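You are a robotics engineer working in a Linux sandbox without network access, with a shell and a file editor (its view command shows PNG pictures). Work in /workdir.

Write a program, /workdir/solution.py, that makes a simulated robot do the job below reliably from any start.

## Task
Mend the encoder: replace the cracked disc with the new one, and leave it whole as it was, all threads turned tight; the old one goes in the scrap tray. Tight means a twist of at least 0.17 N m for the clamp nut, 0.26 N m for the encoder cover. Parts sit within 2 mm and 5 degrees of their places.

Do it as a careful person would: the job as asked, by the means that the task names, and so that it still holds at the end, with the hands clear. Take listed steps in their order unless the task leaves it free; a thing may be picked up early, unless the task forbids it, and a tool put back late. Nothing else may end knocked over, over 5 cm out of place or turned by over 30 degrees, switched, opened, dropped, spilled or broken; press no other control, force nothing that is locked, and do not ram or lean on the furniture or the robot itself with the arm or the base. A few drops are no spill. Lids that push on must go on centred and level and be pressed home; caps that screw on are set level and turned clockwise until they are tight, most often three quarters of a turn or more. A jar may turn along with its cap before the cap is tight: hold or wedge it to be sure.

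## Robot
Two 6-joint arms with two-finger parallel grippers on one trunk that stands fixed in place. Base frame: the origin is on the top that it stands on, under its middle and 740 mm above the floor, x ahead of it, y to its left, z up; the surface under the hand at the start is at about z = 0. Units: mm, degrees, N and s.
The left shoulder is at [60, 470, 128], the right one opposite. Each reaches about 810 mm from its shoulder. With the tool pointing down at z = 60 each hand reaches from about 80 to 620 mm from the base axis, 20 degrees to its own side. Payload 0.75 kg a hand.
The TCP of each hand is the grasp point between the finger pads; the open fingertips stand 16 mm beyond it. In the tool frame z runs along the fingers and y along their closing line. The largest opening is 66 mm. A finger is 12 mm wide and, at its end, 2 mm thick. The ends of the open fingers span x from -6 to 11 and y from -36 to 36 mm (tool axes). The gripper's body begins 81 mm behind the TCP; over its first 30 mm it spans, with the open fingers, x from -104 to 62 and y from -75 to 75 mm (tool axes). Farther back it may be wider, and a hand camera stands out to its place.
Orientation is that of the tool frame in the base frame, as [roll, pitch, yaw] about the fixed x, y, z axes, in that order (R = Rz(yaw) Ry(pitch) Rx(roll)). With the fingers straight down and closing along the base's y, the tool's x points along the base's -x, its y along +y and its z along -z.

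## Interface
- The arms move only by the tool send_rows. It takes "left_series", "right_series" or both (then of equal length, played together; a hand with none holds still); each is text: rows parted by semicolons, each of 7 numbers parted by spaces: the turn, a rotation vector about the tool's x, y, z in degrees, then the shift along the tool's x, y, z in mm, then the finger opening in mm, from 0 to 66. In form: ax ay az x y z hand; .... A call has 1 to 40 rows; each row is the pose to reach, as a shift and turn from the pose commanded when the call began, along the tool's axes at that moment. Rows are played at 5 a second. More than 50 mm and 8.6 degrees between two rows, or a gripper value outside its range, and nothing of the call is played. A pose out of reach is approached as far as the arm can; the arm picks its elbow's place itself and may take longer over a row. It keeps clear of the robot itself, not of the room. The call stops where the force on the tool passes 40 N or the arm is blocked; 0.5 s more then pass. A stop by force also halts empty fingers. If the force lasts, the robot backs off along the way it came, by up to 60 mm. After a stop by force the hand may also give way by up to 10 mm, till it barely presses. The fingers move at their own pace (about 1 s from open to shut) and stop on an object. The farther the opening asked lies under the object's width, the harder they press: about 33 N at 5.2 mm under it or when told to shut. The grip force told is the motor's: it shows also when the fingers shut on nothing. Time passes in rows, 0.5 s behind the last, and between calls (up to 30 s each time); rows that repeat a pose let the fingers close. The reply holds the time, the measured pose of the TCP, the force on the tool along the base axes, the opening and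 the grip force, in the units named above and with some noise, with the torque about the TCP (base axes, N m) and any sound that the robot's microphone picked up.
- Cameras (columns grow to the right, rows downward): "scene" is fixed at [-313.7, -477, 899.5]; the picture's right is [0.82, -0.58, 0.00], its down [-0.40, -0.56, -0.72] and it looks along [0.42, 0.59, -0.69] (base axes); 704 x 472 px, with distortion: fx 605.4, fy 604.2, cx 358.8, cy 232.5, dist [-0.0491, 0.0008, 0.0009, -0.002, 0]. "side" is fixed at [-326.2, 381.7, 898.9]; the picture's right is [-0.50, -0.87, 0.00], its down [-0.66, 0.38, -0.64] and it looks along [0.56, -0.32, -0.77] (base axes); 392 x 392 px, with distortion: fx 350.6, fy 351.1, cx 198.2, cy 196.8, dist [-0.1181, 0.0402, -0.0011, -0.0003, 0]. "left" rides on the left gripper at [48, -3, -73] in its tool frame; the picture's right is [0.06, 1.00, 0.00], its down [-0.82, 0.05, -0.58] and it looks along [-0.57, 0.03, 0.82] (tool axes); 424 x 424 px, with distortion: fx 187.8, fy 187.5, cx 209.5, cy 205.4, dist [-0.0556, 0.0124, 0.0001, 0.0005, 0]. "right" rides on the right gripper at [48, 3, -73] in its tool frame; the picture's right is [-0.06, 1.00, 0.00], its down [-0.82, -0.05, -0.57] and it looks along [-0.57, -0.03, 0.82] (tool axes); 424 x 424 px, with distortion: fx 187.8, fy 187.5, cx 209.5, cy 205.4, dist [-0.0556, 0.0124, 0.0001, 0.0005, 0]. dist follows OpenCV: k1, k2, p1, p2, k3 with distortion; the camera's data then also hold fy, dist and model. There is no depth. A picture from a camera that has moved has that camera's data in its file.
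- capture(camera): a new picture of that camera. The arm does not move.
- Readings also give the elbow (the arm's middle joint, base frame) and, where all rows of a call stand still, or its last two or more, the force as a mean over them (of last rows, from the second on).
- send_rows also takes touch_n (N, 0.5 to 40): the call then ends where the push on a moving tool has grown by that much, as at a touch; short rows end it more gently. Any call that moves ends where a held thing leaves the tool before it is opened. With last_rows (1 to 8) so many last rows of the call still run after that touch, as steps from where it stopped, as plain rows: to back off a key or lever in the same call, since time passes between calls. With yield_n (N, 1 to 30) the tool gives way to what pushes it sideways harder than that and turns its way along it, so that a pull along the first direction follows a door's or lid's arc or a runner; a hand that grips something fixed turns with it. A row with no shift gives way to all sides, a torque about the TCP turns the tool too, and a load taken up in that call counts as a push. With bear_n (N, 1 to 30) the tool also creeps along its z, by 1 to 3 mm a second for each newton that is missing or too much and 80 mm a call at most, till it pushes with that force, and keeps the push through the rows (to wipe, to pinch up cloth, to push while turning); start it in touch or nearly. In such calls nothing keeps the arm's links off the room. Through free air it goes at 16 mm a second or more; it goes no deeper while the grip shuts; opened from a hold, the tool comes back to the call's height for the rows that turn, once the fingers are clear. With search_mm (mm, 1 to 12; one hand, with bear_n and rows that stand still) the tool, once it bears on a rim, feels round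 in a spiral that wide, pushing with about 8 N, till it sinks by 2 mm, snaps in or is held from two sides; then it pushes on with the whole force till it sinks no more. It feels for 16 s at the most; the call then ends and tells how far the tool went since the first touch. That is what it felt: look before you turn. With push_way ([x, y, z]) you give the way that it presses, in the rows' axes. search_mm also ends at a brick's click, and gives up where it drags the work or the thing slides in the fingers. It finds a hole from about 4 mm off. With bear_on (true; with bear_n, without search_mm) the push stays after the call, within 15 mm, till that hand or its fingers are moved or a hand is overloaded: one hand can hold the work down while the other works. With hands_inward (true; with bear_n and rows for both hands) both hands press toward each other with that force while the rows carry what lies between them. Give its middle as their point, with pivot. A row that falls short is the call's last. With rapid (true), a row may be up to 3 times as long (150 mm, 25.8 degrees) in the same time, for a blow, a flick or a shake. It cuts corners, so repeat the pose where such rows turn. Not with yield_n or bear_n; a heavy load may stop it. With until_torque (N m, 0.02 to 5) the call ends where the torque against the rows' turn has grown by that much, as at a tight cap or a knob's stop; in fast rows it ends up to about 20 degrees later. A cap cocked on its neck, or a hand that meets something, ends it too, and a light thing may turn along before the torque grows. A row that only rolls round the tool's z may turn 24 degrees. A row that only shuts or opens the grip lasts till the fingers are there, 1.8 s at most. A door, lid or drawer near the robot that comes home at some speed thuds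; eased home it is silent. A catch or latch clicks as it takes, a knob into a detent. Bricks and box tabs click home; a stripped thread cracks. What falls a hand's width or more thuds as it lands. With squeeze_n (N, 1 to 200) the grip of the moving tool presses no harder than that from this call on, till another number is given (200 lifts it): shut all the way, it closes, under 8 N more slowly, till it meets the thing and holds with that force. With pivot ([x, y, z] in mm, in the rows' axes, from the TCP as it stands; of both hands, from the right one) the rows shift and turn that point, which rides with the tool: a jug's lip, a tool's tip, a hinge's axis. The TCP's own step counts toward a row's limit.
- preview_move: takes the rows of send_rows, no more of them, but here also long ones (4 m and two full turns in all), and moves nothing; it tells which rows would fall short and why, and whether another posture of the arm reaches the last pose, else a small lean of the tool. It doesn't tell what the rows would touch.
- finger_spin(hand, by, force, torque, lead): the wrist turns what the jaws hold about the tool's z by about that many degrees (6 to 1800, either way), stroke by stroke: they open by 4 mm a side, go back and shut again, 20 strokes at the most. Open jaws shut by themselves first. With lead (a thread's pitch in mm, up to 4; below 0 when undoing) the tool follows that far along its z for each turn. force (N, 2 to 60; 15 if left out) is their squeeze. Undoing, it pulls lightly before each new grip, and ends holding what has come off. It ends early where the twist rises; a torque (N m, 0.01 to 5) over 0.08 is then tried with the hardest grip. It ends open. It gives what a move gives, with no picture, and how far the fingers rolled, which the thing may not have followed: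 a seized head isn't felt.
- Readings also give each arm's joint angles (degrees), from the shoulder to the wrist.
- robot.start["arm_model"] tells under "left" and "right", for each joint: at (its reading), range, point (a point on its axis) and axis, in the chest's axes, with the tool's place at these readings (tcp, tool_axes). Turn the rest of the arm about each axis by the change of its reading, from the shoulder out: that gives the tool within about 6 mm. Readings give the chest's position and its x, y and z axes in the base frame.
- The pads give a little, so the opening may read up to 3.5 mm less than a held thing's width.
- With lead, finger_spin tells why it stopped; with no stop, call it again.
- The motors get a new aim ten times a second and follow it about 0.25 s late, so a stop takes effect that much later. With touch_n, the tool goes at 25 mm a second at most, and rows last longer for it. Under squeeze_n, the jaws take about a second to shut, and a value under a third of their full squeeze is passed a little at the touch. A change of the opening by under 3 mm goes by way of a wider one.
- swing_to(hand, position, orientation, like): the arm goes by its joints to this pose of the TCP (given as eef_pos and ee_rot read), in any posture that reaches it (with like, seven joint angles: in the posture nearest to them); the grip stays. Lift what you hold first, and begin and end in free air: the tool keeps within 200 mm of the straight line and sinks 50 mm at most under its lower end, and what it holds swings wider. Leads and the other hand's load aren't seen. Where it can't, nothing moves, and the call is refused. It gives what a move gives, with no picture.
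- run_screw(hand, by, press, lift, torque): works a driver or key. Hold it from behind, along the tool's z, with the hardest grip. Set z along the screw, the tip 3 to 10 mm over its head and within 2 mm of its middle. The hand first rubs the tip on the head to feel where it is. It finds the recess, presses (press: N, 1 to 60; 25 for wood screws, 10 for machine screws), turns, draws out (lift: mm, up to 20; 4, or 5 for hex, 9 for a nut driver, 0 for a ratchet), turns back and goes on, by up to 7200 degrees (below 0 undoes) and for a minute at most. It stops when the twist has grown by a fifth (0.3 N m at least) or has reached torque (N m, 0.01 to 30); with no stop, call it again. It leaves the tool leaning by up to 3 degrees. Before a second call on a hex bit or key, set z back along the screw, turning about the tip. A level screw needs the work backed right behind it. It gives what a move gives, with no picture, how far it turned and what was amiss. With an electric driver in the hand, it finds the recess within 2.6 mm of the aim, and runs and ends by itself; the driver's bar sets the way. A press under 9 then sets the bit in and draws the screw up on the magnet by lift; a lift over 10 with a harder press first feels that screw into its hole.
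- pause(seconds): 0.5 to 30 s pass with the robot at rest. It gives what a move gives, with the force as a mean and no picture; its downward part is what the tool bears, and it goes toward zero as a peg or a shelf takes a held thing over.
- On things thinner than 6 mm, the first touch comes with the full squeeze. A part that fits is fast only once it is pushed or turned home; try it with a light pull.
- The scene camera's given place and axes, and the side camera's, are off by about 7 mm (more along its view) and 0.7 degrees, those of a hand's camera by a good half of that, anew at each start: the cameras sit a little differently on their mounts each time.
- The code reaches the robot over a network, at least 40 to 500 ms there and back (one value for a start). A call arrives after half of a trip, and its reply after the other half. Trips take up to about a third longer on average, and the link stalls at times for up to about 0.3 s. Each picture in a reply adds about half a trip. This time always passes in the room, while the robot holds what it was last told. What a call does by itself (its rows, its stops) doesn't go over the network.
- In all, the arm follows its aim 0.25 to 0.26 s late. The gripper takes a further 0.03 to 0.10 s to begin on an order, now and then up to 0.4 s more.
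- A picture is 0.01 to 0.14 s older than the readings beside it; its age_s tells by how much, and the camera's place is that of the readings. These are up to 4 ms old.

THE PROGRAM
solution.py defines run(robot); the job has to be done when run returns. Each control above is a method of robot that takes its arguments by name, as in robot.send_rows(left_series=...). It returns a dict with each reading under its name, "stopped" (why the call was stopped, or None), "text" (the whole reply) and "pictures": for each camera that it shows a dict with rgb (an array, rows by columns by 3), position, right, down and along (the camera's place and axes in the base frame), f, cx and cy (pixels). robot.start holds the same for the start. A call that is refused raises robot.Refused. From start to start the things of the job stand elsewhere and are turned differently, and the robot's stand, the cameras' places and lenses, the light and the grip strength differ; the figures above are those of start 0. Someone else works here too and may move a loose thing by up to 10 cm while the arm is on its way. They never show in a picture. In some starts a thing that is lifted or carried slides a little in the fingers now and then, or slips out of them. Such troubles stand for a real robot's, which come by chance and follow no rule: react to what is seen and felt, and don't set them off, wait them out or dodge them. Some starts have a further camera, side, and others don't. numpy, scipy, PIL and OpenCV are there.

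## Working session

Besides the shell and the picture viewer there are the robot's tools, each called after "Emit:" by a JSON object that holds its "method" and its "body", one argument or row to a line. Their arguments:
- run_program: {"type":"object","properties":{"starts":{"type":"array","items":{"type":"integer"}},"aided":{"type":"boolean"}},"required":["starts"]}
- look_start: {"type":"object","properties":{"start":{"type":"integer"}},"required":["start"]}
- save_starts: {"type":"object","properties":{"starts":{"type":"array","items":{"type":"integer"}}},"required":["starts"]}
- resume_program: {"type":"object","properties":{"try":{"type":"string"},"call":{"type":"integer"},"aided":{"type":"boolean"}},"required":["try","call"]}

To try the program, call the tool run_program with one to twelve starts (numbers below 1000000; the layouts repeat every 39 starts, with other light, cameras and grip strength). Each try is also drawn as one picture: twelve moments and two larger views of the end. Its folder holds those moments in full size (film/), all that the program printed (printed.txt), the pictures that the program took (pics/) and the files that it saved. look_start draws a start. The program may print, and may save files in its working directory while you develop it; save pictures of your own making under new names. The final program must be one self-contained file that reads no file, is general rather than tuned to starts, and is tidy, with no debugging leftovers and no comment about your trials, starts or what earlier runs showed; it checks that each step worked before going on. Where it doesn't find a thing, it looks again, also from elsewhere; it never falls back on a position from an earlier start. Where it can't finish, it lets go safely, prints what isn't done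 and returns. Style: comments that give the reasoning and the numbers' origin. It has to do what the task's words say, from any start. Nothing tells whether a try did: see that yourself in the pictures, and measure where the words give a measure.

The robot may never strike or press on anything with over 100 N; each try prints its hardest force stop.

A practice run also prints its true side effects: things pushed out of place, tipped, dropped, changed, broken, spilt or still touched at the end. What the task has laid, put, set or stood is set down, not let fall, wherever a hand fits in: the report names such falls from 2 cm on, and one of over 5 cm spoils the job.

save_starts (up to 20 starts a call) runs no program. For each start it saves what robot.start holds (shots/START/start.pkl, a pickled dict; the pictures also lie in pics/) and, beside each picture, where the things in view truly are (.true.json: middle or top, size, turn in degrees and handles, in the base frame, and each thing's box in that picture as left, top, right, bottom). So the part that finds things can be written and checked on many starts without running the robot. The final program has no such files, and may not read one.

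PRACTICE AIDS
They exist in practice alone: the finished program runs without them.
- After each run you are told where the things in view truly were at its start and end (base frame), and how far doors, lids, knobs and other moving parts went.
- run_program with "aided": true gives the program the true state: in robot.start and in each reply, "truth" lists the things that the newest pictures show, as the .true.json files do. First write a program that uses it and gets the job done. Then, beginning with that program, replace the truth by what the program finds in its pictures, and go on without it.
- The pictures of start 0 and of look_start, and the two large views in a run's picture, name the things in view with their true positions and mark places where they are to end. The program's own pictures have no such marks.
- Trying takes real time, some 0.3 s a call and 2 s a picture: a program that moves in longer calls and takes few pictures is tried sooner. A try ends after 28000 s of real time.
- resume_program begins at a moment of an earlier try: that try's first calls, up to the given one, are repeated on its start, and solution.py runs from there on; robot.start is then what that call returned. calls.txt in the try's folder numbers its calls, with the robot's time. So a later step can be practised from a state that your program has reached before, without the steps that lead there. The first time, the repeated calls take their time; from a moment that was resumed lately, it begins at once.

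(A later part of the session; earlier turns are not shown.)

```bash
cd /workdir && wc -l src/* && cat dev/mk.sh && cat src/1* src/2* src/3*
```

```text
   90 src/1_geometry.py
  164 src/2_shapes.py
  173 src/3_vision.py
  114 src/4_table.py
  286 src/5_arm.py
  254 src/6_scene.py
  307 src/7_job.py
 1388 total
#!/bin/bash
cd /workdir
if [ "$1" = final ]; then cat src/[1-7]_*.py > solution.py; else cat src/[1-7]_*.py dev/tail.py $1 > solution.py; fi
python -c "import ast;ast.parse(open('solution.py').read())" && python -m pyflakes solution.py 2>/dev/null; wc -l solution.py
"""Replace the cracked code disc of the angle encoder, with the left arm.

The cover and the clamp nut are unscrewed and set aside, the old disc goes into
the scrap tray, the new one onto the shaft, and nut and cover are screwed tight.

The arm's readings are millimetres and degrees off, and the bores forgive about
2 mm. So each step is steered by the hand camera: outlines of known size are
fitted to the edges in its pictures, which gives the pose of the encoder, of a
part on the table, and of a part between the fingers.

Lengths are in mm, angles in degrees, poses are 4 x 4 matrices in the base
frame. A part's own frame has its origin in the middle of its foot, z up.
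"""
from dataclasses import dataclass

import cv2
import numpy as np
from numpy.linalg import inv, norm
from scipy.optimize import least_squares
from scipy.spatial.transform import Rotation


class Trouble(Exception):
    """A step did not come out as it should."""


class Slipped(Trouble):
    """The held part has left the fingers."""


# ---------------------------------------------------------------- geometry

def pose(place=(0, 0, 0), axes=np.eye(3)):
    result = np.eye(4)
    result[:3, :3], result[:3, 3] = axes, place
    return result


def rotation(vector):
    return Rotation.from_rotvec(vector, degrees=True).as_matrix()


def rotvec(axes):
    return Rotation.from_matrix(axes).as_rotvec(degrees=True)


def shift(x=0.0, y=0.0, z=0.0):
    return pose((x, y, z))


def turn(x=0.0, y=0.0, z=0.0):
    return pose(axes=rotation((x, y, z)))


def apply(frame, points):
    return np.asarray(points, float) @ frame[:3, :3].T + frame[:3, 3]


def unit(vectors):
    return vectors / np.maximum(norm(vectors, axis=-1, keepdims=True), 1e-9)


def heading(vector):
    return np.degrees(np.arctan2(vector[1], vector[0]))


def tilt(frame):
    """The angle between a frame's z and that of the frame it is given in."""
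    return np.degrees(np.arccos(np.clip(frame[2, 2], -1, 1)))


def untwisted(frame, like):
    """A round part's frame, spun about its own z to lie closest to `like`."""
    between = frame[:3, :3].T @ like[:3, :3]
    return frame @ turn(z=heading([between[0, 0] + between[1, 1],
                                   between[1, 0] - between[0, 1]]))


def read_pose(reply, hand):
    axes = Rotation.from_euler("xyz", reply[hand + "_ee_rot"], degrees=True)
    return pose(reply[hand + "_eef_pos"], axes.as_matrix())


def as_series(steps, opening):
    """Poses relative to the start of a call, as the text that the arm takes."""
    return ";".join(" ".join(f"{value:.3f}" for value in
                             (*rotvec(step[:3, :3]), *step[:3, 3], opening))
                    for step in steps)


# ------------------------------------------------------------------ shapes

# An edge is looked for in one of two layers of a picture: its brightness, or
# red less blue, in which the orange cover and the brass nut stand out.
LIGHT, WARM = 0, 1


@dataclass(frozen=True)
class Shape:
    """A thing's edges, and the cylinders of it that hide what lies behind.

    Each edge ends with its layer and a sign: +1 where the layer is higher on
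    the inner side, -1 where it is lower, 0 where that depends on the light.
    """
    solids: tuple = ()  # radius, foot, top
    rings: tuple = ()   # radius, height, ...
    walls: tuple = ()   # radius, foot, top, ...: a cylinder's two sides as seen
    lines: tuple = ()   # one end, other end, outward direction, ...

    def carrying(self, other, height):
        """This shape with a round one standing on its axis."""
        return Shape(
            self.solids + tuple((r, a + height, b + height) for r, a, b in other.solids),
            self.rings + tuple((r, z + height, *rest) for r, z, *rest in other.rings),
            self.walls + tuple((r, a + height, b + height, *rest)
                               for r, a, b, *rest in other.walls),
            self.lines)

    def hides(self, points, eye, margin):
        """Which lines of sight pass through the solids, grown by `margin`."""
        sight = eye - points
        rise = np.where(abs(sight[:, 2]) < 1e-6, 1e-6, sight[:, 2])
        nearest = -(points[:, :2] * sight[:, :2]).sum(1) / ((sight[:, :2] ** 2).sum(1) + 1e-9)
        hidden = np.zeros(len(points), bool)
        for radius, foot, top in self.solids:
            ends = (np.array([[foot - margin], [top + margin]]) - points[:, 2]) / rise
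            first, last = np.clip(np.sort(ends, 0), 0, 1)
            at = points + np.clip(nearest, first, last)[:, None] * sight
            hidden |= (last > first) & (norm(at[:, :2], axis=1) < radius + margin)
        return hidden

    def outline(self, eye, gap):
        """Points `gap` apart on the edges that `eye` sees.

        Columns: place (3), along the edge (3), outward (3), layer, sign.
        """
        rows = []

        def add(points, along, outward, *kind):
            rows.append(np.hstack([points] + [np.broadcast_to(v, (len(points), np.shape(v)[-1]))
                                              for v in (along, outward, kind)]))

        def add_line(a, b, outward, *kind):
            a, b = np.array(a, float), np.array(b, float)
            seen_length = norm(np.cross(b - a, unit(eye - a)))
            add(np.linspace(a, b, int(seen_length / gap) + 3)[1:-1], unit(b - a), outward, *kind)

        for radius, z, *kind in self.rings:
            angles = np.linspace(0, 2 * np.pi, max(16, int(2 * np.pi * radius / gap)), False)
            outward = np.c_[np.cos(angles), np.sin(angles), 0 * angles]
            add(radius * outward + (0, 0, z), np.cross((0, 0, 1), outward), outward, *kind)
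        for radius, foot, top, *kind in self.walls:
            if norm(eye[:2]) > 1.1 * radius:
                spread = np.degrees(np.arccos(radius / norm(eye[:2])))
                for angle in heading(eye) - spread, heading(eye) + spread:
                    outward = rotation((0, 0, angle))[:, 0]
                    add_line(radius * outward + (0, 0, foot), radius * outward + (0, 0, top),
                             outward, *kind)
        for line in self.lines:
            add_line(*line)
        edges = np.vstack(rows)
        return edges[~self.hides(edges[:, :3], eye, -0.2)]


# The sizes below are measured on the things themselves, from pictures taken
# all round them; the cover's 79 mm and the disc's 60 mm set the scale.
PLATE = 62.2  # half the side of the encoder's base plate
HOUSING = Shape(  # plate, black body with its lip, bright flange
    solids=((48.9, 5.7, 44.7), (49.9, 40, 44.7), (42.8, 44.7, 53.5)),
    rings=((48.9, 5.7, LIGHT, -1), (49.9, 44.7, LIGHT, -1),
           (42.8, 44.7, LIGHT, 1), (42.8, 53.5, LIGHT, 1)),
    walls=((48.9, 5.7, 40, LIGHT, -1),),
    lines=tuple((*apply(turn(z=side), [(PLATE, -PLATE, 5.7), (PLATE, PLATE, 5.7), (1, 0, 0)]),
                 LIGHT, 1) for side in (0, 90, 180, 270)))
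BOARD = Shape(solids=((35, 53.5, 63), (4, 63, 100)))  # cover's thread with the board, shaft
COVER_SHAPE = Shape(  # skirt and knob
    solids=((39.5, 0, 25.8), (23.7, 25.8, 56)),
    rings=((39.5, 0.3, WARM, 1), (39.5, 25.8, WARM, 1), (23.7, 56, WARM, 1)),
    walls=((39.5, 0, 25.8, WARM, 1), (23.7, 25.8, 56, WARM, 1)))
NUT_SHAPE = Shape(  # knurled head on a narrower collar, and the bore
    solids=((9, 0, 9.3), (12.2, 9.3, 19)),
    rings=((12.2, 19, WARM, 1), (12.2, 9.3, WARM, 1), (4.6, 19, LIGHT, -1)),
    walls=((12.2, 9.3, 19, WARM, 1),))
NEW_DISC_SHAPE = Shape(  # white rim, both ends of the dark slits, hub and bore
    solids=((30, 0, 3), (10.5, 3, 16)),
    rings=((30, 3, LIGHT, 1), (28.8, 3, LIGHT, -1), (22.4, 3, LIGHT, 1),
           (10.5, 16, LIGHT, 0), (4.5, 16, LIGHT, -1)))
OLD_DISC_SHAPE = Shape(  # the same, but brown round its grey hub
    solids=NEW_DISC_SHAPE.solids,
    rings=((30, 3, WARM, 0), (22.4, 3, WARM, 1), (10.5, 3, WARM, -1),
           (10.5, 16, LIGHT, 0), (4.5, 16, LIGHT, -1)))

# A finger's outline as its camera sees it, in tool axes, with y counted from
# the pad: up the front ridge, the two corners of the tip, up the back edge.
FINGER = np.array([(12.65, 12.0, -8.1), (8.0, 2.0, 15.6), (8.0, 0.1, 15.6),
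                   (-1.7, 0.0, 15.1), (-18.2, 4.5, -28.9)])
TIP = 15.5  # how far the tips stand beyond the TCP
PAD_MIDDLE = 3.0  # the tips' middle lies this far off the roll axis, along x


def finger_corners(opening):
    return [(FINGER + (0, opening / 2, 0)) * (1, side, 1) for side in (1, -1)]


def finger_shape(opening):
    lines = []
    for corners in finger_corners(opening):
        inward = (0, -np.sign(corners[0, 1]), 0)
        lines += [(corners[0], corners[1], (1, 0, 0), LIGHT, -1),
                  (corners[2], corners[3], inward, LIGHT, -1),
                  (corners[3], corners[4], inward, LIGHT, -1)]
    return Shape(lines=tuple(lines))


@dataclass(frozen=True)
class Part:
    name: str
    shape: Shape
    width: float        # across the place where it is gripped
    grip: float         # the TCP's height over its foot when it is gripped
    seat: float         # its foot's height over the table when it is home
    entry: float        # its foot's height where it first meets shaft or thread
    loose: float        # its foot's height when it has slid on as far as it goes
    pitch: float = 0.0
    tight: float = 0.0  # N m, from the task
    warm: bool = True   # orange, brass or brown, as against white

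    @property
    def threaded(self):
        return self.pitch > 0

    @property
    def radius(self):
        return max(radius for radius, _, _ in self.shape.solids)

    @property
    def height(self):
        return max(top for _, _, top in self.shape.solids)

    @property
    def opening(self):
        """Leaves 8 mm of air a side, and keeps the tips within a disc's rim."""
        return min(self.width + 16, 66)


# The grips leave the tips 7 mm over the cover's shoulder, 3 mm over the nut's
# foot and 3 mm over a disc's face, so that they drag on nothing.
COVER = Part("cover", COVER_SHAPE, 47.4, 48.5, 54, 62, 58.7, pitch=1.5, tight=0.26)
NUT = Part("clamp nut", NUT_SHAPE, 24.4, 18.5, 84, 98, 91.7, pitch=1.25, tight=0.17)
OLD_DISC = Part("old disc", OLD_DISC_SHAPE, 21, 21.5, 68, 98, 68)
NEW_DISC = Part("new disc", NEW_DISC_SHAPE, 21, 21.5, 68, 98, 68, warm=False)
CLOSED_ENCODER = HOUSING.carrying(COVER_SHAPE, COVER.seat)


# ------------------------------------------------------ poses from pictures

class View:
    """A picture with its camera. `pose` is the camera's, and may be bettered."""

    def __init__(self, picture):
        rgb = np.asarray(picture["rgb"], np.float32)
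        # The exposure differs, so the bulk of the picture is brought to one level.
        self.rgb = rgb * (150 / max(float(np.percentile(rgb.mean(2), 65)), 30))
        self.layers = [cv2.GaussianBlur(layer, (0, 0), 0.6) for layer in
                       (self.rgb.mean(2), self.rgb[..., 0] - self.rgb[..., 2])]
        self.focal = np.array([picture["f"], picture.get("fy", picture["f"])])
        self.centre = np.array([picture["cx"], picture["cy"]])
        self.dist = picture.get("dist", (0, 0, 0, 0, 0))
        axes = np.array([picture["right"], picture["down"], picture["along"]]).T
        self.pose = pose(picture["position"], Rotation.from_matrix(axes).as_matrix())
        self.open = np.zeros(rgb.shape[:2], np.float32)  # 1 where the room shows
        self.open[3:-3, 3:-3] = 1

    def project(self, points):
        local = (points - self.pose[:3, 3]) @ self.pose[:3, :3]
        # Far outside the picture the lens formula folds back, hence the clip.
        x, y = (np.clip(local[..., k] / np.maximum(local[..., 2], 1e-3), -2, 2) for k in (0, 1))
        k1, k2, p1, p2, k3 = self.dist
        r2 = x * x + y * y
        scale = 1 + r2 * (k1 + r2 * (k2 + r2 * k3))
        return np.stack([x * scale + 2 * p1 * x * y + p2 * (r2 + 2 * x * x),
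                         y * scale + p1 * (r2 + 2 * y * y) + 2 * p2 * x * y],
                        -1) * self.focal + self.centre

    def pixel_size(self, frame):
        return norm(frame[:3, 3] - self.pose[:3, 3]) / self.focal[0]

    def mask(self, shape, frame):
        """Blank out what a round thing hides."""
        circle = rotation(np.outer(np.arange(0, 360, 15), (0, 0, 1)))[:, :, 0]
        for radius, foot, top in shape.solids:
            ends = np.vstack([(radius + 2) * circle + (0, 0, z) for z in (foot, top)])
            pixels = np.int32(self.project(apply(frame, ends)))
            cv2.fillConvexPoly(self.open, cv2.convexHull(pixels), 0)

    def mask_fingers(self, tool, opening):
        """Blank out a wedge from each fingertip to the picture's border."""
        for corners in finger_corners(opening):
            wedge = self.project(apply(tool, corners))
            wedge[0] += 20 * (wedge[0] - wedge[1])
            wedge[4] += 20 * (wedge[4] - wedge[3])
            wedge = [np.round(wedge).astype(np.int32)]
            cv2.fillPoly(self.open, wedge, 0)
            cv2.polylines(self.open, wedge, True, 0, 6)


def sample(image, pixels):
    flat = np.ascontiguousarray(pixels, np.float32).reshape(len(pixels), -1, 2)
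    values = cv2.remap(image, flat, None, cv2.INTER_LINEAR, borderMode=cv2.BORDER_REPLICATE)
    return values.reshape(pixels.shape[:-1] + image.shape[2:])


def sample_layers(view, edges, pixels):
    """Each edge point's own layer at its pixels (points x ... x 2)."""
    values = np.zeros(pixels.shape[:-1])
    for number, layer in enumerate(view.layers):
        own = edges[:, 9] == number
        if own.any():
            values[own] = sample(layer, pixels[own])
    return values


def signed(fall, edges):
    return np.where(edges[:, 10:] == 0, abs(fall), fall * edges[:, 10:])


def seen_edges(view, shape, frame, covered_by, gap):
    """The outline in sight, `gap` pixels apart, with its pixels and normals."""
    eye = view.pose[:3, 3]
    edges = shape.outline(apply(inv(frame), eye), gap * view.pixel_size(frame))
    for other, at in covered_by:
        edges = edges[~other.hides(apply(inv(at) @ frame, edges[:, :3]), apply(inv(at), eye), 1.5)]
    pixels, along, outward = (view.project(apply(frame, edges[:, :3] + nudge))
                              for nudge in (0, 0.1 * edges[:, 3:6], 0.1 * edges[:, 6:9]))
    normals = unit(along - pixels)[:, ::-1] * (1, -1)
    normals[((outward - pixels) * normals).sum(1) < 0] *= -1
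    return edges, pixels, normals


def scan(view, shape, frame, span, axes, covered_by):
    """Shift the shape over a grid of +-span along axes, to where most edges show."""
    edges, _, normals = seen_edges(view, shape, frame, covered_by, 5)
    if len(edges) < 8:
        return frame
    # Steps of 1.3 pixels cannot jump an edge; a shift along z shows less.
    steps = 1.3 * view.pixel_size(frame) * np.array([1, 1, 2.5])
    lines = [step * np.arange(-(far // step), far // step + 1) for far, step in zip(span, steps)]
    shifts = np.stack(np.meshgrid(*lines), -1).reshape(-1, 3) @ axes.T
    pixels = view.project(apply(frame, edges[:, :3])[:, None] + shifts)
    across = 1.5 * normals[:, None]
    fall = np.maximum(signed(sample_layers(view, edges, pixels - across)
                             - sample_layers(view, edges, pixels + across), edges), 0)
    # Each point's say levels off, so a few hard edges don't outvote the rest.
    score = (fall / (fall + 25) * sample(view.open, pixels)).sum(0)
    return shift(*shifts[score.argmax()]) @ frame


def nearest_edges(view, edges, pixels, normals, reach):
    """How far along its normal each point finds an edge, and how strong a one."""
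    offsets = np.arange(-reach - 1.5, reach + 1.6, 0.5)
    # Averaging along the edge blurs the disc's slits into one dark band.
    beside = np.array([-1.5, -0.5, 0.5, 1.5])[:, None] * (normals[:, ::-1] * (1, -1))[:, None]
    lines = pixels[:, None] + offsets[:, None] * normals[:, None]
    profile = sample_layers(view, edges, lines[:, :, None] + beside[:, None]).mean(2)
    fall = signed(profile[:, :-4] - profile[:, 4:], edges)
    before, here, after, offsets = fall[:, :-2], fall[:, 1:-1], fall[:, 2:], offsets[3:-3]
    strength = np.where((here >= before) & (here > after), np.maximum(here, 0), 0)
    best = np.arange(len(edges)), (strength ** 0.5 * (1 - 0.4 * (offsets / reach) ** 2)).argmax(1)
    # The top of the parabola through three samples gives fractions of a pixel.
    fine = 0.25 * (before - after) / np.minimum(before - 2 * here + after, -1e-6)
    return offsets[best[1]] + np.clip(fine[best], -0.25, 0.25), strength[best]


def refine(view, shape, frame, expected, doubt, axes, covered_by):
    """Pull the outline onto the picture's edges, held to the expected pose.

    Returns the pose, and the share of the outline that then lies on an edge.
    """
    hold = np.array(doubt, float) ** -2
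    for reach in 4, 3, 2, 2, 1.5:
        edges, pixels, normals = seen_edges(view, shape, frame, covered_by, 2.4)
        shown = sample(view.open, pixels) > 0.5 if len(edges) else np.zeros(0, bool)
        if shown.sum() < 20:
            return frame, 0.0
        edges, pixels, normals = edges[shown], pixels[shown], normals[shown]
        offsets, strength = nearest_edges(view, edges, pixels, normals, reach)
        found = pixels + offsets[:, None] * normals
        for step in range(4):
            points = apply(frame, edges[:, :3])
            pixels = view.project(points)
            miss = ((found - pixels) * normals).sum(1)
            by_shift = np.stack([((view.project(points + 0.1 * axis) - pixels) * normals).sum(1)
                                 for axis in axes.T], 1) / 0.1
            by_turn = np.radians(np.cross((points - frame[:3, 3]) @ axes, by_shift))
            slope = np.c_[by_shift, by_turn]
            # Faint edges may be grain, and far ones some other thing's.
            tolerance = max(0.4, 0.3 * reach * 0.8 ** step)
            weight = 2 * np.clip((strength - 5) / 25, 0, 1) / (1 + (miss / tolerance) ** 2) ** 2
            astray = np.r_[(expected[:3, 3] - frame[:3, 3]) @ axes,
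                           rotvec(expected[:3, :3] @ frame[:3, :3].T) @ axes]
            change = np.linalg.solve(slope.T @ (slope * weight[:, None]) + np.diag(hold),
                                     slope.T @ (weight * miss) + hold * astray)
            frame = pose(frame[:3, 3] + axes @ change[:3],
                         rotation(axes @ change[3:]) @ frame[:3, :3])
    return frame, float(np.mean((abs(miss) < 0.8) & (strength > 8)))


def locate(view, shape, guesses, span, doubt, axes=np.eye(3), covered_by=()):
    """The best fit from any of the guesses, the first being the expected pose.

    `span` is how far to search and `doubt` how unsure that pose is (three
    shifts, three turns), both along `axes`. Returns the pose and its match.
    """
    return max((refine(view, shape, scan(view, shape, guess, span, axes, covered_by),
                       guesses[0], doubt, axes, covered_by) for guess in guesses),
               key=lambda fit: fit[1])


def looks_warm(view, part, frame):
    """Whether the part's top is coloured; a highlight may bleach some of it."""
    radius, z = (0.35 * part.width, part.height) if part.threaded else (17, 3)
    ring = [apply(frame @ turn(z=angle), (radius, 0, z)) for angle in range(0, 360, 10)]
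    pixels = view.project(np.array(ring))
    light, warm = (sample(layer, pixels) for layer in view.layers)
    return np.percentile(warm / (light + 10), 85) > 0.42
```

```bash
cd /workdir && cat src/4* src/5*
```

```text
# ----------------------------------------------------- the table from above

CELL = 2.0  # of a map that covers the left arm's reach
GRID = np.stack(np.meshgrid(np.arange(-120, 500, CELL), np.arange(-260, 540, CELL)), -1)
LEAFLET_WIDTH = 420  # an A3 sheet, which leans back by half its height


def from_above(view, image, height):
    """The image laid onto the map at this height, and where that is seen."""
    pixels = view.project(np.dstack([GRID, np.full(GRID.shape[:2], height)]))
    return sample(image, pixels), sample(view.open, pixels) > 0.99


def edge_field(view, layer, height):
    """On the map, the way in which a layer rises; about 1 long at any edge."""
    flat, seen = from_above(view, view.layers[layer], height)
    slope = np.dstack([cv2.Sobel(flat, -1, 1, 0), cv2.Sobel(flat, -1, 0, 1)]) / 8
    return slope * seen[..., None] / (norm(slope, axis=2, keepdims=True) + 6), seen


def offsets_within(radius):
    """The offsets (mm) of the cells of a filter that reaches this far."""
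    line = CELL * np.arange(-(radius // CELL), radius // CELL + 1)
    return np.stack(np.meshgrid(line, line), -1)


def correlate(image, kernel):
    return cv2.filter2D(np.float32(image), -1, np.float32(kernel), borderType=cv2.BORDER_CONSTANT)


def peaks(score, count):
    """The best places on a map, 30 mm or more apart, as (score, place)."""
    score, found = score.copy(), []
    for _ in range(count):
        best = np.unravel_index(score.argmax(), score.shape)
        found.append((score[best], GRID[best]))
        score[norm(GRID - GRID[best], axis=2) < 30] = -np.inf
    return found


def ring_votes(view, shape, table):
    """For each cell, how well the shape's rings show if it stands there."""
    votes = 0
    for radius, z, layer, sign in shape.rings:
        if sign:
            field, _ = edge_field(view, layer, table + z)
            offsets = offsets_within(radius + 4)
            ring = np.exp(-((norm(offsets, axis=2) - radius) / CELL) ** 2)
            kernel = -sign * unit(offsets) * (ring / ring.sum())[..., None]
            votes += sum(correlate(field[..., k], kernel[..., k]) for k in (0, 1))
    return votes / len(shape.rings)


def find_leaflet(views, table):
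    """The middle of the leaflet's foot, x away from the robot; None if unseen.

    Its foot is the one long edge on the table with white on the far side.
    """
    fields, seen = zip(*(edge_field(view, LIGHT, table) for view in views))
    field = sum(fields) / np.maximum(sum(seen), 1)[..., None]
    offsets, lines = offsets_within(LEAFLET_WIDTH / 2), []
    for angle in np.arange(-40, 41, 1.5):
        axes = rotation((0, 0, angle))[:2, :2]
        line = np.exp(-(offsets @ axes[:, 0] / 4) ** 2)
        score, place = peaks(correlate(field @ axes[:, 0], line / line.sum())
                             * (GRID[..., 0] > 100), 1)[0]
        lines.append((score, shift(*place, table) @ turn(z=angle)))
    score, foot = max(lines, key=lambda line: line[0])
    return foot if score > 0.12 else None


def find_colour(views, test, height, radius):
    """The middle of the round patch that passes a colour test, or None."""
    total = count = 0
    for view in views:
        rgb, seen = from_above(view, view.rgb, height)
        total, count = total + seen * np.where(test(*rgb.transpose(2, 0, 1)), 1, -1), count + seen
    # The colour counts for within the radius and against around it, so that the
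    # rim decides when the middle is hidden. Hidden cells have no say.
    distance = norm(offsets_within(1.6 * radius), axis=2) / radius
    inner = np.clip(4 * (1 - distance), 0, 1)
    outer = np.clip(4 * (distance - 1), 0, 1) * (distance < 1.6)
    vote = total / np.maximum(count, 1)
    filled = correlate(np.maximum(vote, 0), inner / inner.sum())
    score, place = peaks(np.where(filled > 0.15, correlate(vote, inner - 0.5 * outer), -np.inf), 1)[0]
    return place if np.isfinite(score) else None


def is_red(r, g, b):
    """The tray. The orange of the cover and of its pictures has more green than blue."""
    return (r > 1.7 * g + 10) & (g - b < 0.15 * (r - b))


def is_blue(r, g, b):
    return b > 1.35 * r + 15


def bare_table(views, table):
    """The cells that some view shows as plain grey, with no edge on them."""
    bare = np.zeros(GRID.shape[:2], bool)
    for view in views:
        rgb, seen = from_above(view, cv2.GaussianBlur(view.rgb, (0, 0), 1), table)
        light = rgb.mean(2) + 1
        slope = np.hypot(cv2.Sobel(light, -1, 1, 0), cv2.Sobel(light, -1, 0, 1)) / 8
        plain = seen & (slope < 0.025 * light)
        tint = rgb / light[..., None]
        # The light colours the grey: take it from the palest plain cells.
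        paleness = norm(tint - 1, axis=2)
        grey = plain & (paleness <= np.percentile(paleness[plain], 30))
        bare |= (plain & (norm(tint - np.median(tint[grey], 0), axis=2) < 0.1)
                 & (light > 0.55 * np.median(light[grey])))
    return bare


# --------------------------------------------------------------------- arm

JOINTS = [0, 1, 3, 4, 5, 6]  # the third of the seven readings is no joint
# Friction lets each joint rest this far behind its command, as measured with
# small moves to and fro: up to 4 mm at the tool, each way.
PLAY = np.array([0.3, 0.52, 0.48, 0.12, 0.17, 0.3])
TRAVEL_HEIGHT = 170  # the held cover's foot passes 18 mm over the nut
TRAVEL_REACH = 500   # farther out, the tool can't point down at that height
FLIP = turn(x=180)   # from a part's axes to those of a tool that points down on it


class Arm:
    """The left arm, moved to true poses in spite of friction and wrong readings."""

    def __init__(self, robot):
        self.robot = robot
        start, model = robot.start, robot.start["arm_model"]["left"]
        chest = pose(start["chest position"], np.array(start["chest axes"]).T)
        self.pivots = apply(chest, model["point"])[JOINTS]
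        self.axes = unit(np.array(model["axis"])[JOINTS] @ chest[:3, :3].T)
        self.limits = np.array(model["range"])[JOINTS]
        self.base = self.pivots[0, :2]
        self.first_joints = np.array(model["at"])[JOINTS]
        self.first_pose = read_pose(start, "left")
        self.joints = self.first_joints.copy()  # as read
        self.offsets = np.zeros(6)              # true less read
        self.slack = np.zeros(6)                # commanded less read
        self.told_mount = inv(self.first_pose) @ View(start["pictures"]["left"]).pose
        self.mount = self.told_mount            # the camera in tool axes
        self.opening = 66.0                     # as commanded
        self.width = start["left_gripper_width"]
        self.holding = None

    def forward(self, joints):
        """The tool's pose, and its change (mm, degrees) per degree of each joint."""
        chain, axes, pivots = np.eye(4), [], []
        for axis, pivot, turned in zip(self.axes, self.pivots,
                                       rotation(self.axes * (joints - self.first_joints)[:, None])):
            axes.append(chain[:3, :3] @ axis)
            pivots.append(apply(chain, pivot))
            chain = chain @ pose(pivot - turned @ pivot, turned)
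        tool = chain @ self.first_pose
        return tool, np.c_[np.radians(np.cross(axes, tool[:3, 3] - pivots)), axes].T

    def inverse(self, goal, joints):
        """Newton's steps from these joints to the goal; None if it isn't reached."""
        for _ in range(40):
            tool, slope = self.forward(joints)
            miss = np.r_[goal[:3, 3] - tool[:3, 3], rotvec(goal[:3, :3] @ tool[:3, :3].T)]
            if abs(miss).max() < 0.01:
                return joints
            step = np.linalg.lstsq(slope, miss, rcond=1e-4)[0]
            joints = joints + step / max(1, abs(step).max() / 20)
        return None

    def solve(self, goal):
        """The readings at which the tool truly is at the goal, or None."""
        bearing = heading(goal[:2, 3] - self.base)
        roll = (heading(goal[:2, 0]) - bearing) % 360 - 180
        # Start from the usual posture: elbow up, tool down.
        joints = self.inverse(goal, np.array([-bearing, 0, 100, 0, 80, roll]))
        if joints is None:
            return None
        joints = joints - self.offsets
        inside = (joints > self.limits[:, 0] + 2) & (joints < self.limits[:, 1] - 2)
        return joints if inside.all() else None

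    @property
    def tool(self):
        return self.forward(self.joints + self.offsets)[0]

    @property
    def roll_now(self):
        return self.joints[5] + self.offsets[5]

    def facing(self, frame, roll):
        """The upright frame, spun so that a tool over it has its wrist at `roll`."""
        return untwisted(frame, turn(z=heading(frame[:2, 3] - self.base) + 180 + roll))

    def note(self, reading, asked=0.0):
        """Take in a pose reading; what was asked for and not done is slack."""
        joints = self.inverse(reading, self.joints + asked)
        if joints is None:
            raise Trouble("the arm's reading fits no posture")
        self.slack = np.clip(self.slack + asked - (joints - self.joints), -PLAY, PLAY)
        self.joints = joints

    def send(self, series, asked=0.0, **stops):
        reply = self.robot.send_rows(left_series=series, **stops)
        self.note(read_pose(reply, "left"), asked)
        self.width = reply["left_gripper_width"]
        # The pads give by up to 3.5 mm; anything less is no longer the part.
        if self.holding and self.width < self.holding.width - 5:
            part, self.holding = self.holding, None
            raise Slipped(f"the {part.name} slipped out of the fingers")
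        return reply

    def path(self, start, end, shares):
        """Joints along a way that arcs round the arm's base, at these shares of it."""
        ends = [self.forward(joints + self.offsets)[0][:3, 3] for joints in (start, end)]
        polar = np.array([(norm(p[:2] - self.base), heading(p[:2] - self.base), p[2]) for p in ends])
        path = []
        for share in shares:
            rough = start + share * (end - start) + self.offsets
            radius, bearing, z = polar[0] + share * (polar[1] - polar[0])
            place = apply(shift(*self.base) @ turn(z=bearing), (radius, 0, z))
            exact = self.inverse(pose(place, self.forward(rough)[0][:3, :3]), rough)
            path.append((rough if exact is None else exact) - self.offsets)
        return path

    def go(self, goal, pace=30, **stops):
        """One move, of up to `pace` mm a row. Returns why it stopped, if it did."""
        end = self.solve(goal)
        if end is None:
            raise Trouble("the arm can't reach there")
        between = inv(self.tool) @ goal
        # Easing in and out makes the fastest row 1.5 times the mean one.
        count = min(38, 1 + int(1.5 * max(norm(between[:3, 3]) / pace,
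                                          abs(end - self.joints)[[0, 3, 4, 5]].sum() / 7)))
        shares = np.arange(1, count + 1) / count
        if not stops:
            shares = shares ** 2 * (3 - 2 * shares)
        # Each joint's command leads by its play, on the side it moves to. The
        # lead builds up over the first tenth of a degree, so noise doesn't flip it.
        start = self.joints + self.slack
        last, slack, commands = self.joints, self.slack, []
        for joints in self.path(self.joints, end, shares):
            last, slack = joints, np.clip(slack + 8 * (joints - last), -PLAY, PLAY)
            commands.append(joints + slack)
        back = inv(self.forward(start)[0])
        steps = [back @ self.forward(command)[0] for command in commands]
        # Two rows of rest let the arm catch up before the reading.
        return self.send(as_series(steps + 2 * steps[-1:], self.opening),
                         commands[-1] - start, **stops)["stopped"]

    def move(self, goal, within=6.0):
        """Move through free air, and again until the tool is within so many mm.

        The joints stick and slip, so each try ends about 1 mm off, at random.
        """
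        for _ in range(10):
            miss = inv(goal) @ self.tool
            if (norm(miss[:2, 3]) < within and abs(miss[2, 3]) < within + 0.7
                    and tilt(miss) < 1.2 and abs(heading(miss[:, 0])) < 5):
                break
            stopped = self.go(goal)
            if stopped:
                raise Trouble(f"the arm met something: {stopped}")

    def lower(self, goal):
        """Creep to the goal, or to a touch of 8 N on the way there."""
        for _ in range(6):
            before = self.tool[2, 3]
            # Friction alone can pass for a touch; then the next try gets on.
            if not self.go(goal, pace=4, touch_n=8) or before - self.tool[2, 3] < 1:
                break

    def overhead(self, tool):
        out = tool[:2, 3] - self.base
        place = self.base + out * min(1, TRAVEL_REACH / norm(out))
        return pose((*place, max(tool[2, 3], TRAVEL_HEIGHT)), tool[:3, :3])

    def travel(self, goal):
        """Go up, across and down; a short way needs no detour."""
        end = self.solve(goal)
        if end is None:
            raise Trouble("the arm can't reach there")
        if norm(goal[:2, 3] - self.tool[:2, 3]) > 25 or abs(end[5] - self.joints[5]) > 25:
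            self.move(self.overhead(self.tool))
            if abs(end[5] - self.joints[5]) > 60:
                self.roll(end[5] - self.joints[5])
            self.move(self.overhead(goal))
        self.move(goal)

    def reaches(self, above, goal):
        """Whether the arm gets from overhead to both poses, clear of the robot itself."""
        stations = [self.solve(tool) for tool in
                    (self.overhead(self.tool), self.overhead(above), above, goal)]
        if any(joints is None for joints in stations):
            return False
        path = stations[:1] + self.path(*stations[:2], (0.25, 0.5, 0.75, 1)) + stations[2:]
        back = inv(self.forward(self.joints + self.slack)[0])
        series = as_series([back @ self.forward(joints)[0] for joints in path], self.opening)
        try:
            return "fall short" not in self.robot.preview_move(left_series=series)["text"]
        except self.robot.Refused:
            return False

    def roll(self, angle, rise=0.0, rest=0, **stops):
        """Turn the wrist alone; above 0 is anticlockwise as seen from above.

        Rows of rest at the end make the reading of the torque a mean.
        """
        count = int(np.ceil(abs(angle) / 20))
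        shares = np.minimum(np.arange(1, count + rest + 1) / count, 1)
        series = ";".join(f"0 0 {-angle * share:.3f} 0 0 {-rise * share:.3f} {self.opening}"
                          for share in shares)
        asked = np.linalg.lstsq(self.forward(self.joints)[1], [0, 0, rise, 0, 0, 0], rcond=1e-4)[0]
        return self.send(series, asked + (0, 0, 0, 0, 0, angle), **stops)

    def open(self, opening):
        self.holding, self.opening = None, opening
        self.send(as_series(2 * [np.eye(4)], opening))

    def close_on(self, part):
        """Shut with the full grip, and check that what is held is as wide as the part."""
        self.opening = 0.0
        for _ in range(2):  # the gripper now and then starts late
            self.send(as_series(3 * [np.eye(4)], 0))
            if self.width < part.width + 1.5:
                break
        if not -4 < self.width - part.width < 2.5:
            raise Trouble(f"the fingers missed the {part.name}")
        self.holding = part

    def look(self):
        """A picture of the hand camera, with the joints at which it was taken."""
        view = View(self.robot.capture(camera="left")["pictures"]["left"])
        self.note(view.pose @ inv(self.told_mount))
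        view.joints = self.joints
        view.pose = self.tool @ self.mount
        view.mask_fingers(self.tool, self.width)
        return view

    def find_mount(self):
        """Find how the camera sits on the hand, from the fingers in its pictures.

        It is told to about 4 mm and 0.4 degrees. With wide and with narrow
        jaws, the fingers stand against different backgrounds.
        """
        fits = []
        for opening in 40, 66:
            self.open(opening)
            view = View(self.robot.capture(camera="left")["pictures"]["left"])
            view.pose = self.told_mount
            fits.append(locate(view, finger_shape(self.width), [np.eye(4)], (10, 9, 12),
                               (5, 5, 5, 0.4, 0.4, 0.4)))
        good = [tool for tool, match in fits if match > 0.75]
        if good:
            mean = pose(np.mean([tool[:3, 3] for tool in good], 0),
                        rotation(np.mean([rotvec(tool[:3, :3]) for tool in good], 0)))
            self.mount = inv(mean) @ self.told_mount
        return bool(good)

    def calibrate(self, sightings):
        """Fit the joints' offsets to views of the encoder; returns its pose.

        A sighting is the joints as read and the encoder's pose in the camera.
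        The encoder stands level, on the table, and the same for every view.
        """
        def stand(values):
            return shift(*values[6:9]) @ turn(z=values[9])

        def misses(values):
            result = []
            for joints, seen in sightings:
                camera = self.forward(joints + values[:6])[0] @ self.mount
                miss = inv(stand(values)) @ camera @ seen
                # A fit is good to about 1/300 of its distance and 0.3 degrees.
                result += [apply(miss, (0, 0, 60)) - (0, 0, 60), rotvec(miss[:3, :3])]
                result[-2:] = result[-2] * 300 / norm(seen[:3, 3]), result[-1] / 0.3
            # The tool is read 2 to 6 degrees wrong, mostly at the light wrist joints.
            return np.concatenate(result + [values[:6] / (1, 1, 1, 2, 2, 4), values[8:9] / 3])

        joints, seen = sightings[-1]
        first = self.forward(joints + self.offsets)[0] @ self.mount @ seen
        values = least_squares(misses, np.r_[self.offsets, first[:3, 3], heading(first[:, 0])],
                               loss="soft_l1").x
        self.offsets = values[:6]
        return stand(values)


def park_right_arm(robot):
    """Move the right hand to its own side, if it hangs over the left one's work."""
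    tool = read_pose(robot.start, "right")
    x, y, z = tool[:3, 3]
    if y < -250:
        return
    height = max(z, 330)  # the fingertips pass 50 mm over the leaflets
    places = np.r_[np.linspace((x, y, z), (x, y, height), 5)[1:],
                   np.linspace((x, y, height), (300, -400, height), 20)[1:]]
    robot.send_rows(right_series=as_series([inv(tool) @ pose(place, tool[:3, :3])
                                            for place in places],
                                           robot.start["right_gripper_width"]))
```

```bash
cd /workdir && cat src/6*
```

```text
# ------------------------------------------------------------------- scene

# Places (radius, bearing) round the arm's base from which the hand camera sees
# all the table that the arm reaches; the fingertips pass over the leaflet.
LOOKOUTS = (180, -45), (180, -100), (320, -80), (440, -72)
LOOKOUT_HEIGHT = 295
HOVER = 45  # over a grip, the fingertips then clear the part by 20 mm or more
GOOD_MATCH = 0.5  # true fits have 0.7 or more of their outline on edges, false ones 0.3
FAR_MATCH = 0.35  # from afar, close edges blur into one; a near look then decides


def hand_points(opening):
    """Points on the fingers, the rail, the motor and the camera, in tool axes."""
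    fingers = [(x, side * (opening / 2 + bulge), z) for side in (-1, 1) for x in (-8, 11)
               for bulge, z in ((3, 16), (10, 0), (17, -20), (25, -40), (32, -60))]
    rail = [(x, y, -81) for x in (-30, 30) for y in range(-75, 76, 25)]
    motor = [(x, y, z) for x in (-104, -80, -55) for y in (-25, 0, 25) for z in (-81, -135)]
    camera = [(x, y, -58) for x in (40, 62) for y in (-22, 0, 22)]
    return np.array(fingers + rail + motor + camera, float)


class Scene:
    """Where things are, and the looking that keeps this true."""

    def __init__(self, arm):
        self.arm = arm
        self.stand = None    # the encoder as the arm was calibrated on it
        self.encoder = None  # the encoder as last seen from close by
        self.leaflet = self.tray = self.carrier = self.bare = None
        self.fitted = {part: part.seat for part in (OLD_DISC, NUT, COVER)}  # heights
        self.lying = {}      # the poses of loose parts
        self.in_hand = None  # the held part's pose in tool axes

    @property
    def table(self):
        return self.stand[2, 3]

    def over(self, place, height, roll=0):
        return self.arm.facing(shift(*place, height), roll) @ FLIP

    def lookouts(self, roll=0):
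        return [self.over(self.arm.base + radius * rotation((0, 0, bearing))[:2, 0],
                          LOOKOUT_HEIGHT, roll) for radius, bearing in LOOKOUTS]

    def look_from(self, tool):
        self.arm.travel(tool)
        return self.arm.look()

    def survey(self):
        """Find the encoder, calibrate the arm on it, and map the table."""
        arm, views, sightings = self.arm, [], []

        def sight(tool):
            view = self.look_from(tool)
            views.append(view)
            _, place = peaks(ring_votes(view, CLOSED_ENCODER, 0), 1)[0]
            # The plate is square, so a quarter turn of guesses covers all.
            guesses = [shift(*place) @ turn(z=angle) for angle in (0, -36, -18, 18, 36)]
            frame, match = locate(view, CLOSED_ENCODER, guesses, (10, 10, 20), (30, 30, 30, 5, 5, 30))
            if match > 0.6:
                sightings.append((view.joints, inv(view.pose) @ frame))

        for roll in 0, 40, -40:
            if not sightings:
                for tool in self.lookouts(roll):
                    sight(tool)
        if not sightings:
            raise Trouble("the encoder is not to be seen")
        # Close views from three sides tell the wrist's offsets apart.
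        place = arm.calibrate(sightings)[:2, 3]
        for roll in 90, -30, -150:
            sight(self.over(place, TRAVEL_HEIGHT, roll))
        self.stand = self.encoder = arm.calibrate(sightings)
        for view in views:
            view.pose = arm.forward(view.joints + arm.offsets)[0] @ arm.mount
        views = views[:-3]
        self.leaflet = find_leaflet(views, self.table)
        self.tray = find_colour(views, is_red, self.table + 14, 62)
        self.carrier = find_colour(views, is_blue, self.table + 6, 38)
        self.bare = bare_table(views, self.table)
        fits = [fit for fit in (self.spot(view, NEW_DISC, FAR_MATCH) for view in views) if fit]
        if fits:
            self.lying[NEW_DISC] = max(fits, key=lambda fit: fit[1])[0]

    def in_front(self, but=None):
        """The round things that may hide others, with their poses."""
        things = [(part.shape, self.encoder @ shift(z=z))
                  for part, z in self.fitted.items() if part is not but]
        if self.arm.holding not in (None, but, *self.fitted):
            things.append((self.arm.holding.shape, self.arm.tool @ self.in_hand))
        return things

    def see_encoder(self, view):
        expected = pose(self.encoder[:3, 3], self.stand[:3, :3])
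        hiding = self.in_front() + [(BOARD, self.encoder)]
        frame, match = locate(view, HOUSING, [expected], (6, 6, 6), (3, 3, 3, 0.4, 0.4, 1),
                              covered_by=hiding)
        if match < GOOD_MATCH:
            raise Trouble("the encoder doesn't show clearly")
        self.encoder = frame

    def see_fitted(self, view, part):
        """Measure how high a part sits on the encoder's axis; returns its pose."""
        self.see_encoder(view)
        frame, match = locate(view, part.shape, [self.encoder @ shift(z=self.fitted[part])],
                              (1.5, 1.5, 8), (0.4, 0.4, 5, 0.5, 0.5, 0.01))
        if match < GOOD_MATCH:
            raise Trouble(f"the {part.name} doesn't show on the encoder")
        self.fitted[part] = (inv(self.encoder) @ frame)[2, 3]
        return pose(frame[:3, 3], self.encoder[:3, :3])

    def see_held(self, view):
        """Measure the held part's pose, for it may have slid in the fingers."""
        part, tool = self.arm.holding, self.arm.tool
        # The pads centre it and square it across their closing line, tool y.
        frame, match = locate(view, part.shape, [tool @ self.in_hand], (5, 2, 8),
                              (3, 1, 3, 1.5, 3, 0.01), tool[:3, :3])
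        if match < GOOD_MATCH:
            raise Trouble(f"the {part.name} doesn't show between the fingers")
        self.in_hand = inv(tool) @ frame

    def fit_lying(self, view, part, frame, least=GOOD_MATCH):
        """Fit a part near this pose; a disc may lean on something by 15 degrees."""
        guesses, lean = [frame], 1
        if not part.threaded:
            lean = 8
            guesses += [shift(*frame[:2, 3], self.table + 6) @ turn(z=angle) @ turn(x=11)
                        @ turn(z=-angle) for angle in range(0, 360, 60)]
        frame, match = locate(view, part.shape, guesses, (6, 6, 8), (10, 10, 4, lean, lean, 0.01),
                              covered_by=self.in_front() + [(HOUSING, self.encoder)])
        if match > least and looks_warm(view, part, frame) == part.warm:
            return frame, match
        return None

    def see_lying(self, view, part):
        fit = self.fit_lying(view, part, self.lying[part])
        if not fit:
            raise Trouble(f"the {part.name} is no longer where it was")
        self.lying[part] = fit[0]
        return fit[0]

    def spot(self, view, part, least=GOOD_MATCH):
        """The best fit of a part anywhere on the table in this view, or None."""
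        votes = ring_votes(view, part.shape, self.table)
        votes[self.off_table()] = -1
        fits = [self.fit_lying(view, part, shift(*place, self.table), least)
                for vote, place in peaks(votes, 3) if vote > 0.1]
        return max(filter(None, fits), key=lambda fit: fit[1], default=None)

    def back_on_axis(self, view, part):
        """Whether a part that slipped over the encoder has slid back onto it."""
        self.fitted[part] = part.loose
        try:
            self.see_fitted(view, part)
        except Trouble:
            del self.fitted[part]
        return part in self.fitted

    def find(self, part):
        """Look for a loose part where it last was, and then all over the table."""
        def leads():
            if part in self.lying:
                yield self.lying.pop(part)
            for tool in self.lookouts(0) + self.lookouts(50) + self.lookouts(-50):
                fit = self.spot(self.look_from(tool), part, FAR_MATCH)
                if fit:
                    yield fit[0]

        for lead in leads():
            for roll in 0, 40:
                tool = self.arm.overhead(self.over(lead[:2, 3], 0, roll))
                view = self.look_from(tool)
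                if norm(lead[:2, 3] - self.encoder[:2, 3]) < 50 and self.back_on_axis(view, part):
                    return
                fit = self.spot(view, part)
                if fit:
                    self.lying[part] = fit[0]
                    return
        raise Trouble(f"the {part.name} is not to be seen")

    def find_tray(self):
        """Look at the tray past the held disc, until it shows where it is expected."""
        def leads():
            for _ in range(2):
                if self.tray is not None:
                    yield self.tray
            for bearing in -75, -90, -62:
                yield self.arm.base + 560 * rotation((0, 0, bearing))[:2, 0]
                if self.tray is not None:
                    yield self.tray

        for place in leads():
            # The camera sees freely along the fingers; leaning out, they reach.
            view = self.look_from(self.over(place, self.table) @ turn(y=-30) @ shift(-40, 0, -210))
            if self.arm.holding:
                view.mask(self.arm.holding.shape, self.arm.tool @ self.in_hand)
            self.tray = find_colour([view], is_red, self.table + 14, 62)
            if self.tray is not None and norm(self.tray - place) < 25:
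                return
        raise Trouble("the scrap tray is not to be seen")

    def off_table(self):
        """The map's cells under the leaflet, the encoder's body and the robot."""
        cells = np.dstack([GRID, np.full(GRID.shape[:2], self.table)])
        taken = self.from_leaflet(cells) < 0
        for place, radius in (self.encoder[:2, 3], 50), ((0, 0), 50), (self.arm.base, 80):
            taken |= norm(GRID - place, axis=2) < radius
        return taken

    def from_leaflet(self, points):
        """How far points are from the leaflet's face; below 0 inside it."""
        if self.leaflet is None:
            return np.full(points.shape[:-1], np.inf)
        x, y, z = np.moveaxis(apply(inv(self.leaflet), points), -1, 0)
        # Its middle is only roughly known along its foot, hence the extra width.
        return np.maximum(0.9 * (0.5 * z - x), abs(y) - LEAFLET_WIDTH / 2 - 40)

    def obstacles(self, but):
        """Upright cylinders round all that stands about: place, radius, top."""
        things = [((0, 0), 50, 60), ((0, 0), 28, 600),                # the robot's mast
                  (self.arm.base, 105, 12), (self.arm.base, 70, 300),  # the arm's foot
                  (self.encoder[:2, 3], 88, 8), (self.encoder[:2, 3], 64, 35),  # plate, gland
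                  (self.encoder[:2, 3], 50, 54), (self.encoder[:2, 3], 35, 71),
                  (self.encoder[:2, 3], 13, 111)]
        if self.carrier is not None:
            things.append((self.carrier, 40, 22))
        if self.tray is not None and but is not OLD_DISC:
            things.append((self.tray, 82, 24))
        return things + [(frame[:2, 3], part.radius, part.height)
                         for part, frame in self.lying.items() if part is not but]

    def clearance(self, tool, part):
        """The least gap between the hand, open for this part, and other things."""
        points = apply(tool, hand_points(part.opening))
        gaps = [np.maximum(norm(points[:, :2] - place, axis=1) - radius,
                           points[:, 2] - self.table - top)
                for place, radius, top in self.obstacles(part)]
        return np.min(gaps + [self.from_leaflet(points)])

    def free_places(self, part):
        """Places for a part on bare table, with room round it, near ones first."""
        free = self.bare & ~self.off_table()
        for place, radius, _ in self.obstacles(part):
            free &= norm(GRID - place, axis=2) > radius
        room = cv2.distanceTransform(np.uint8(free), cv2.DIST_L2, 5) * CELL - part.radius
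        # Nearer its base or its mast the arm is in its own way; 25 mm of room
        # is ample for the fingers and the map's errors.
        reach = norm(GRID - self.arm.base, axis=2)
        handy = (reach > 190) & (reach < 480) & (norm(GRID, axis=2) > 125) & (room > 10)
        score = np.minimum(room, 25) - 0.03 * norm(GRID - self.encoder[:2, 3], axis=2)
        return [place for value, place in peaks(np.where(handy, score, -np.inf), 12)
                if np.isfinite(value)]
```

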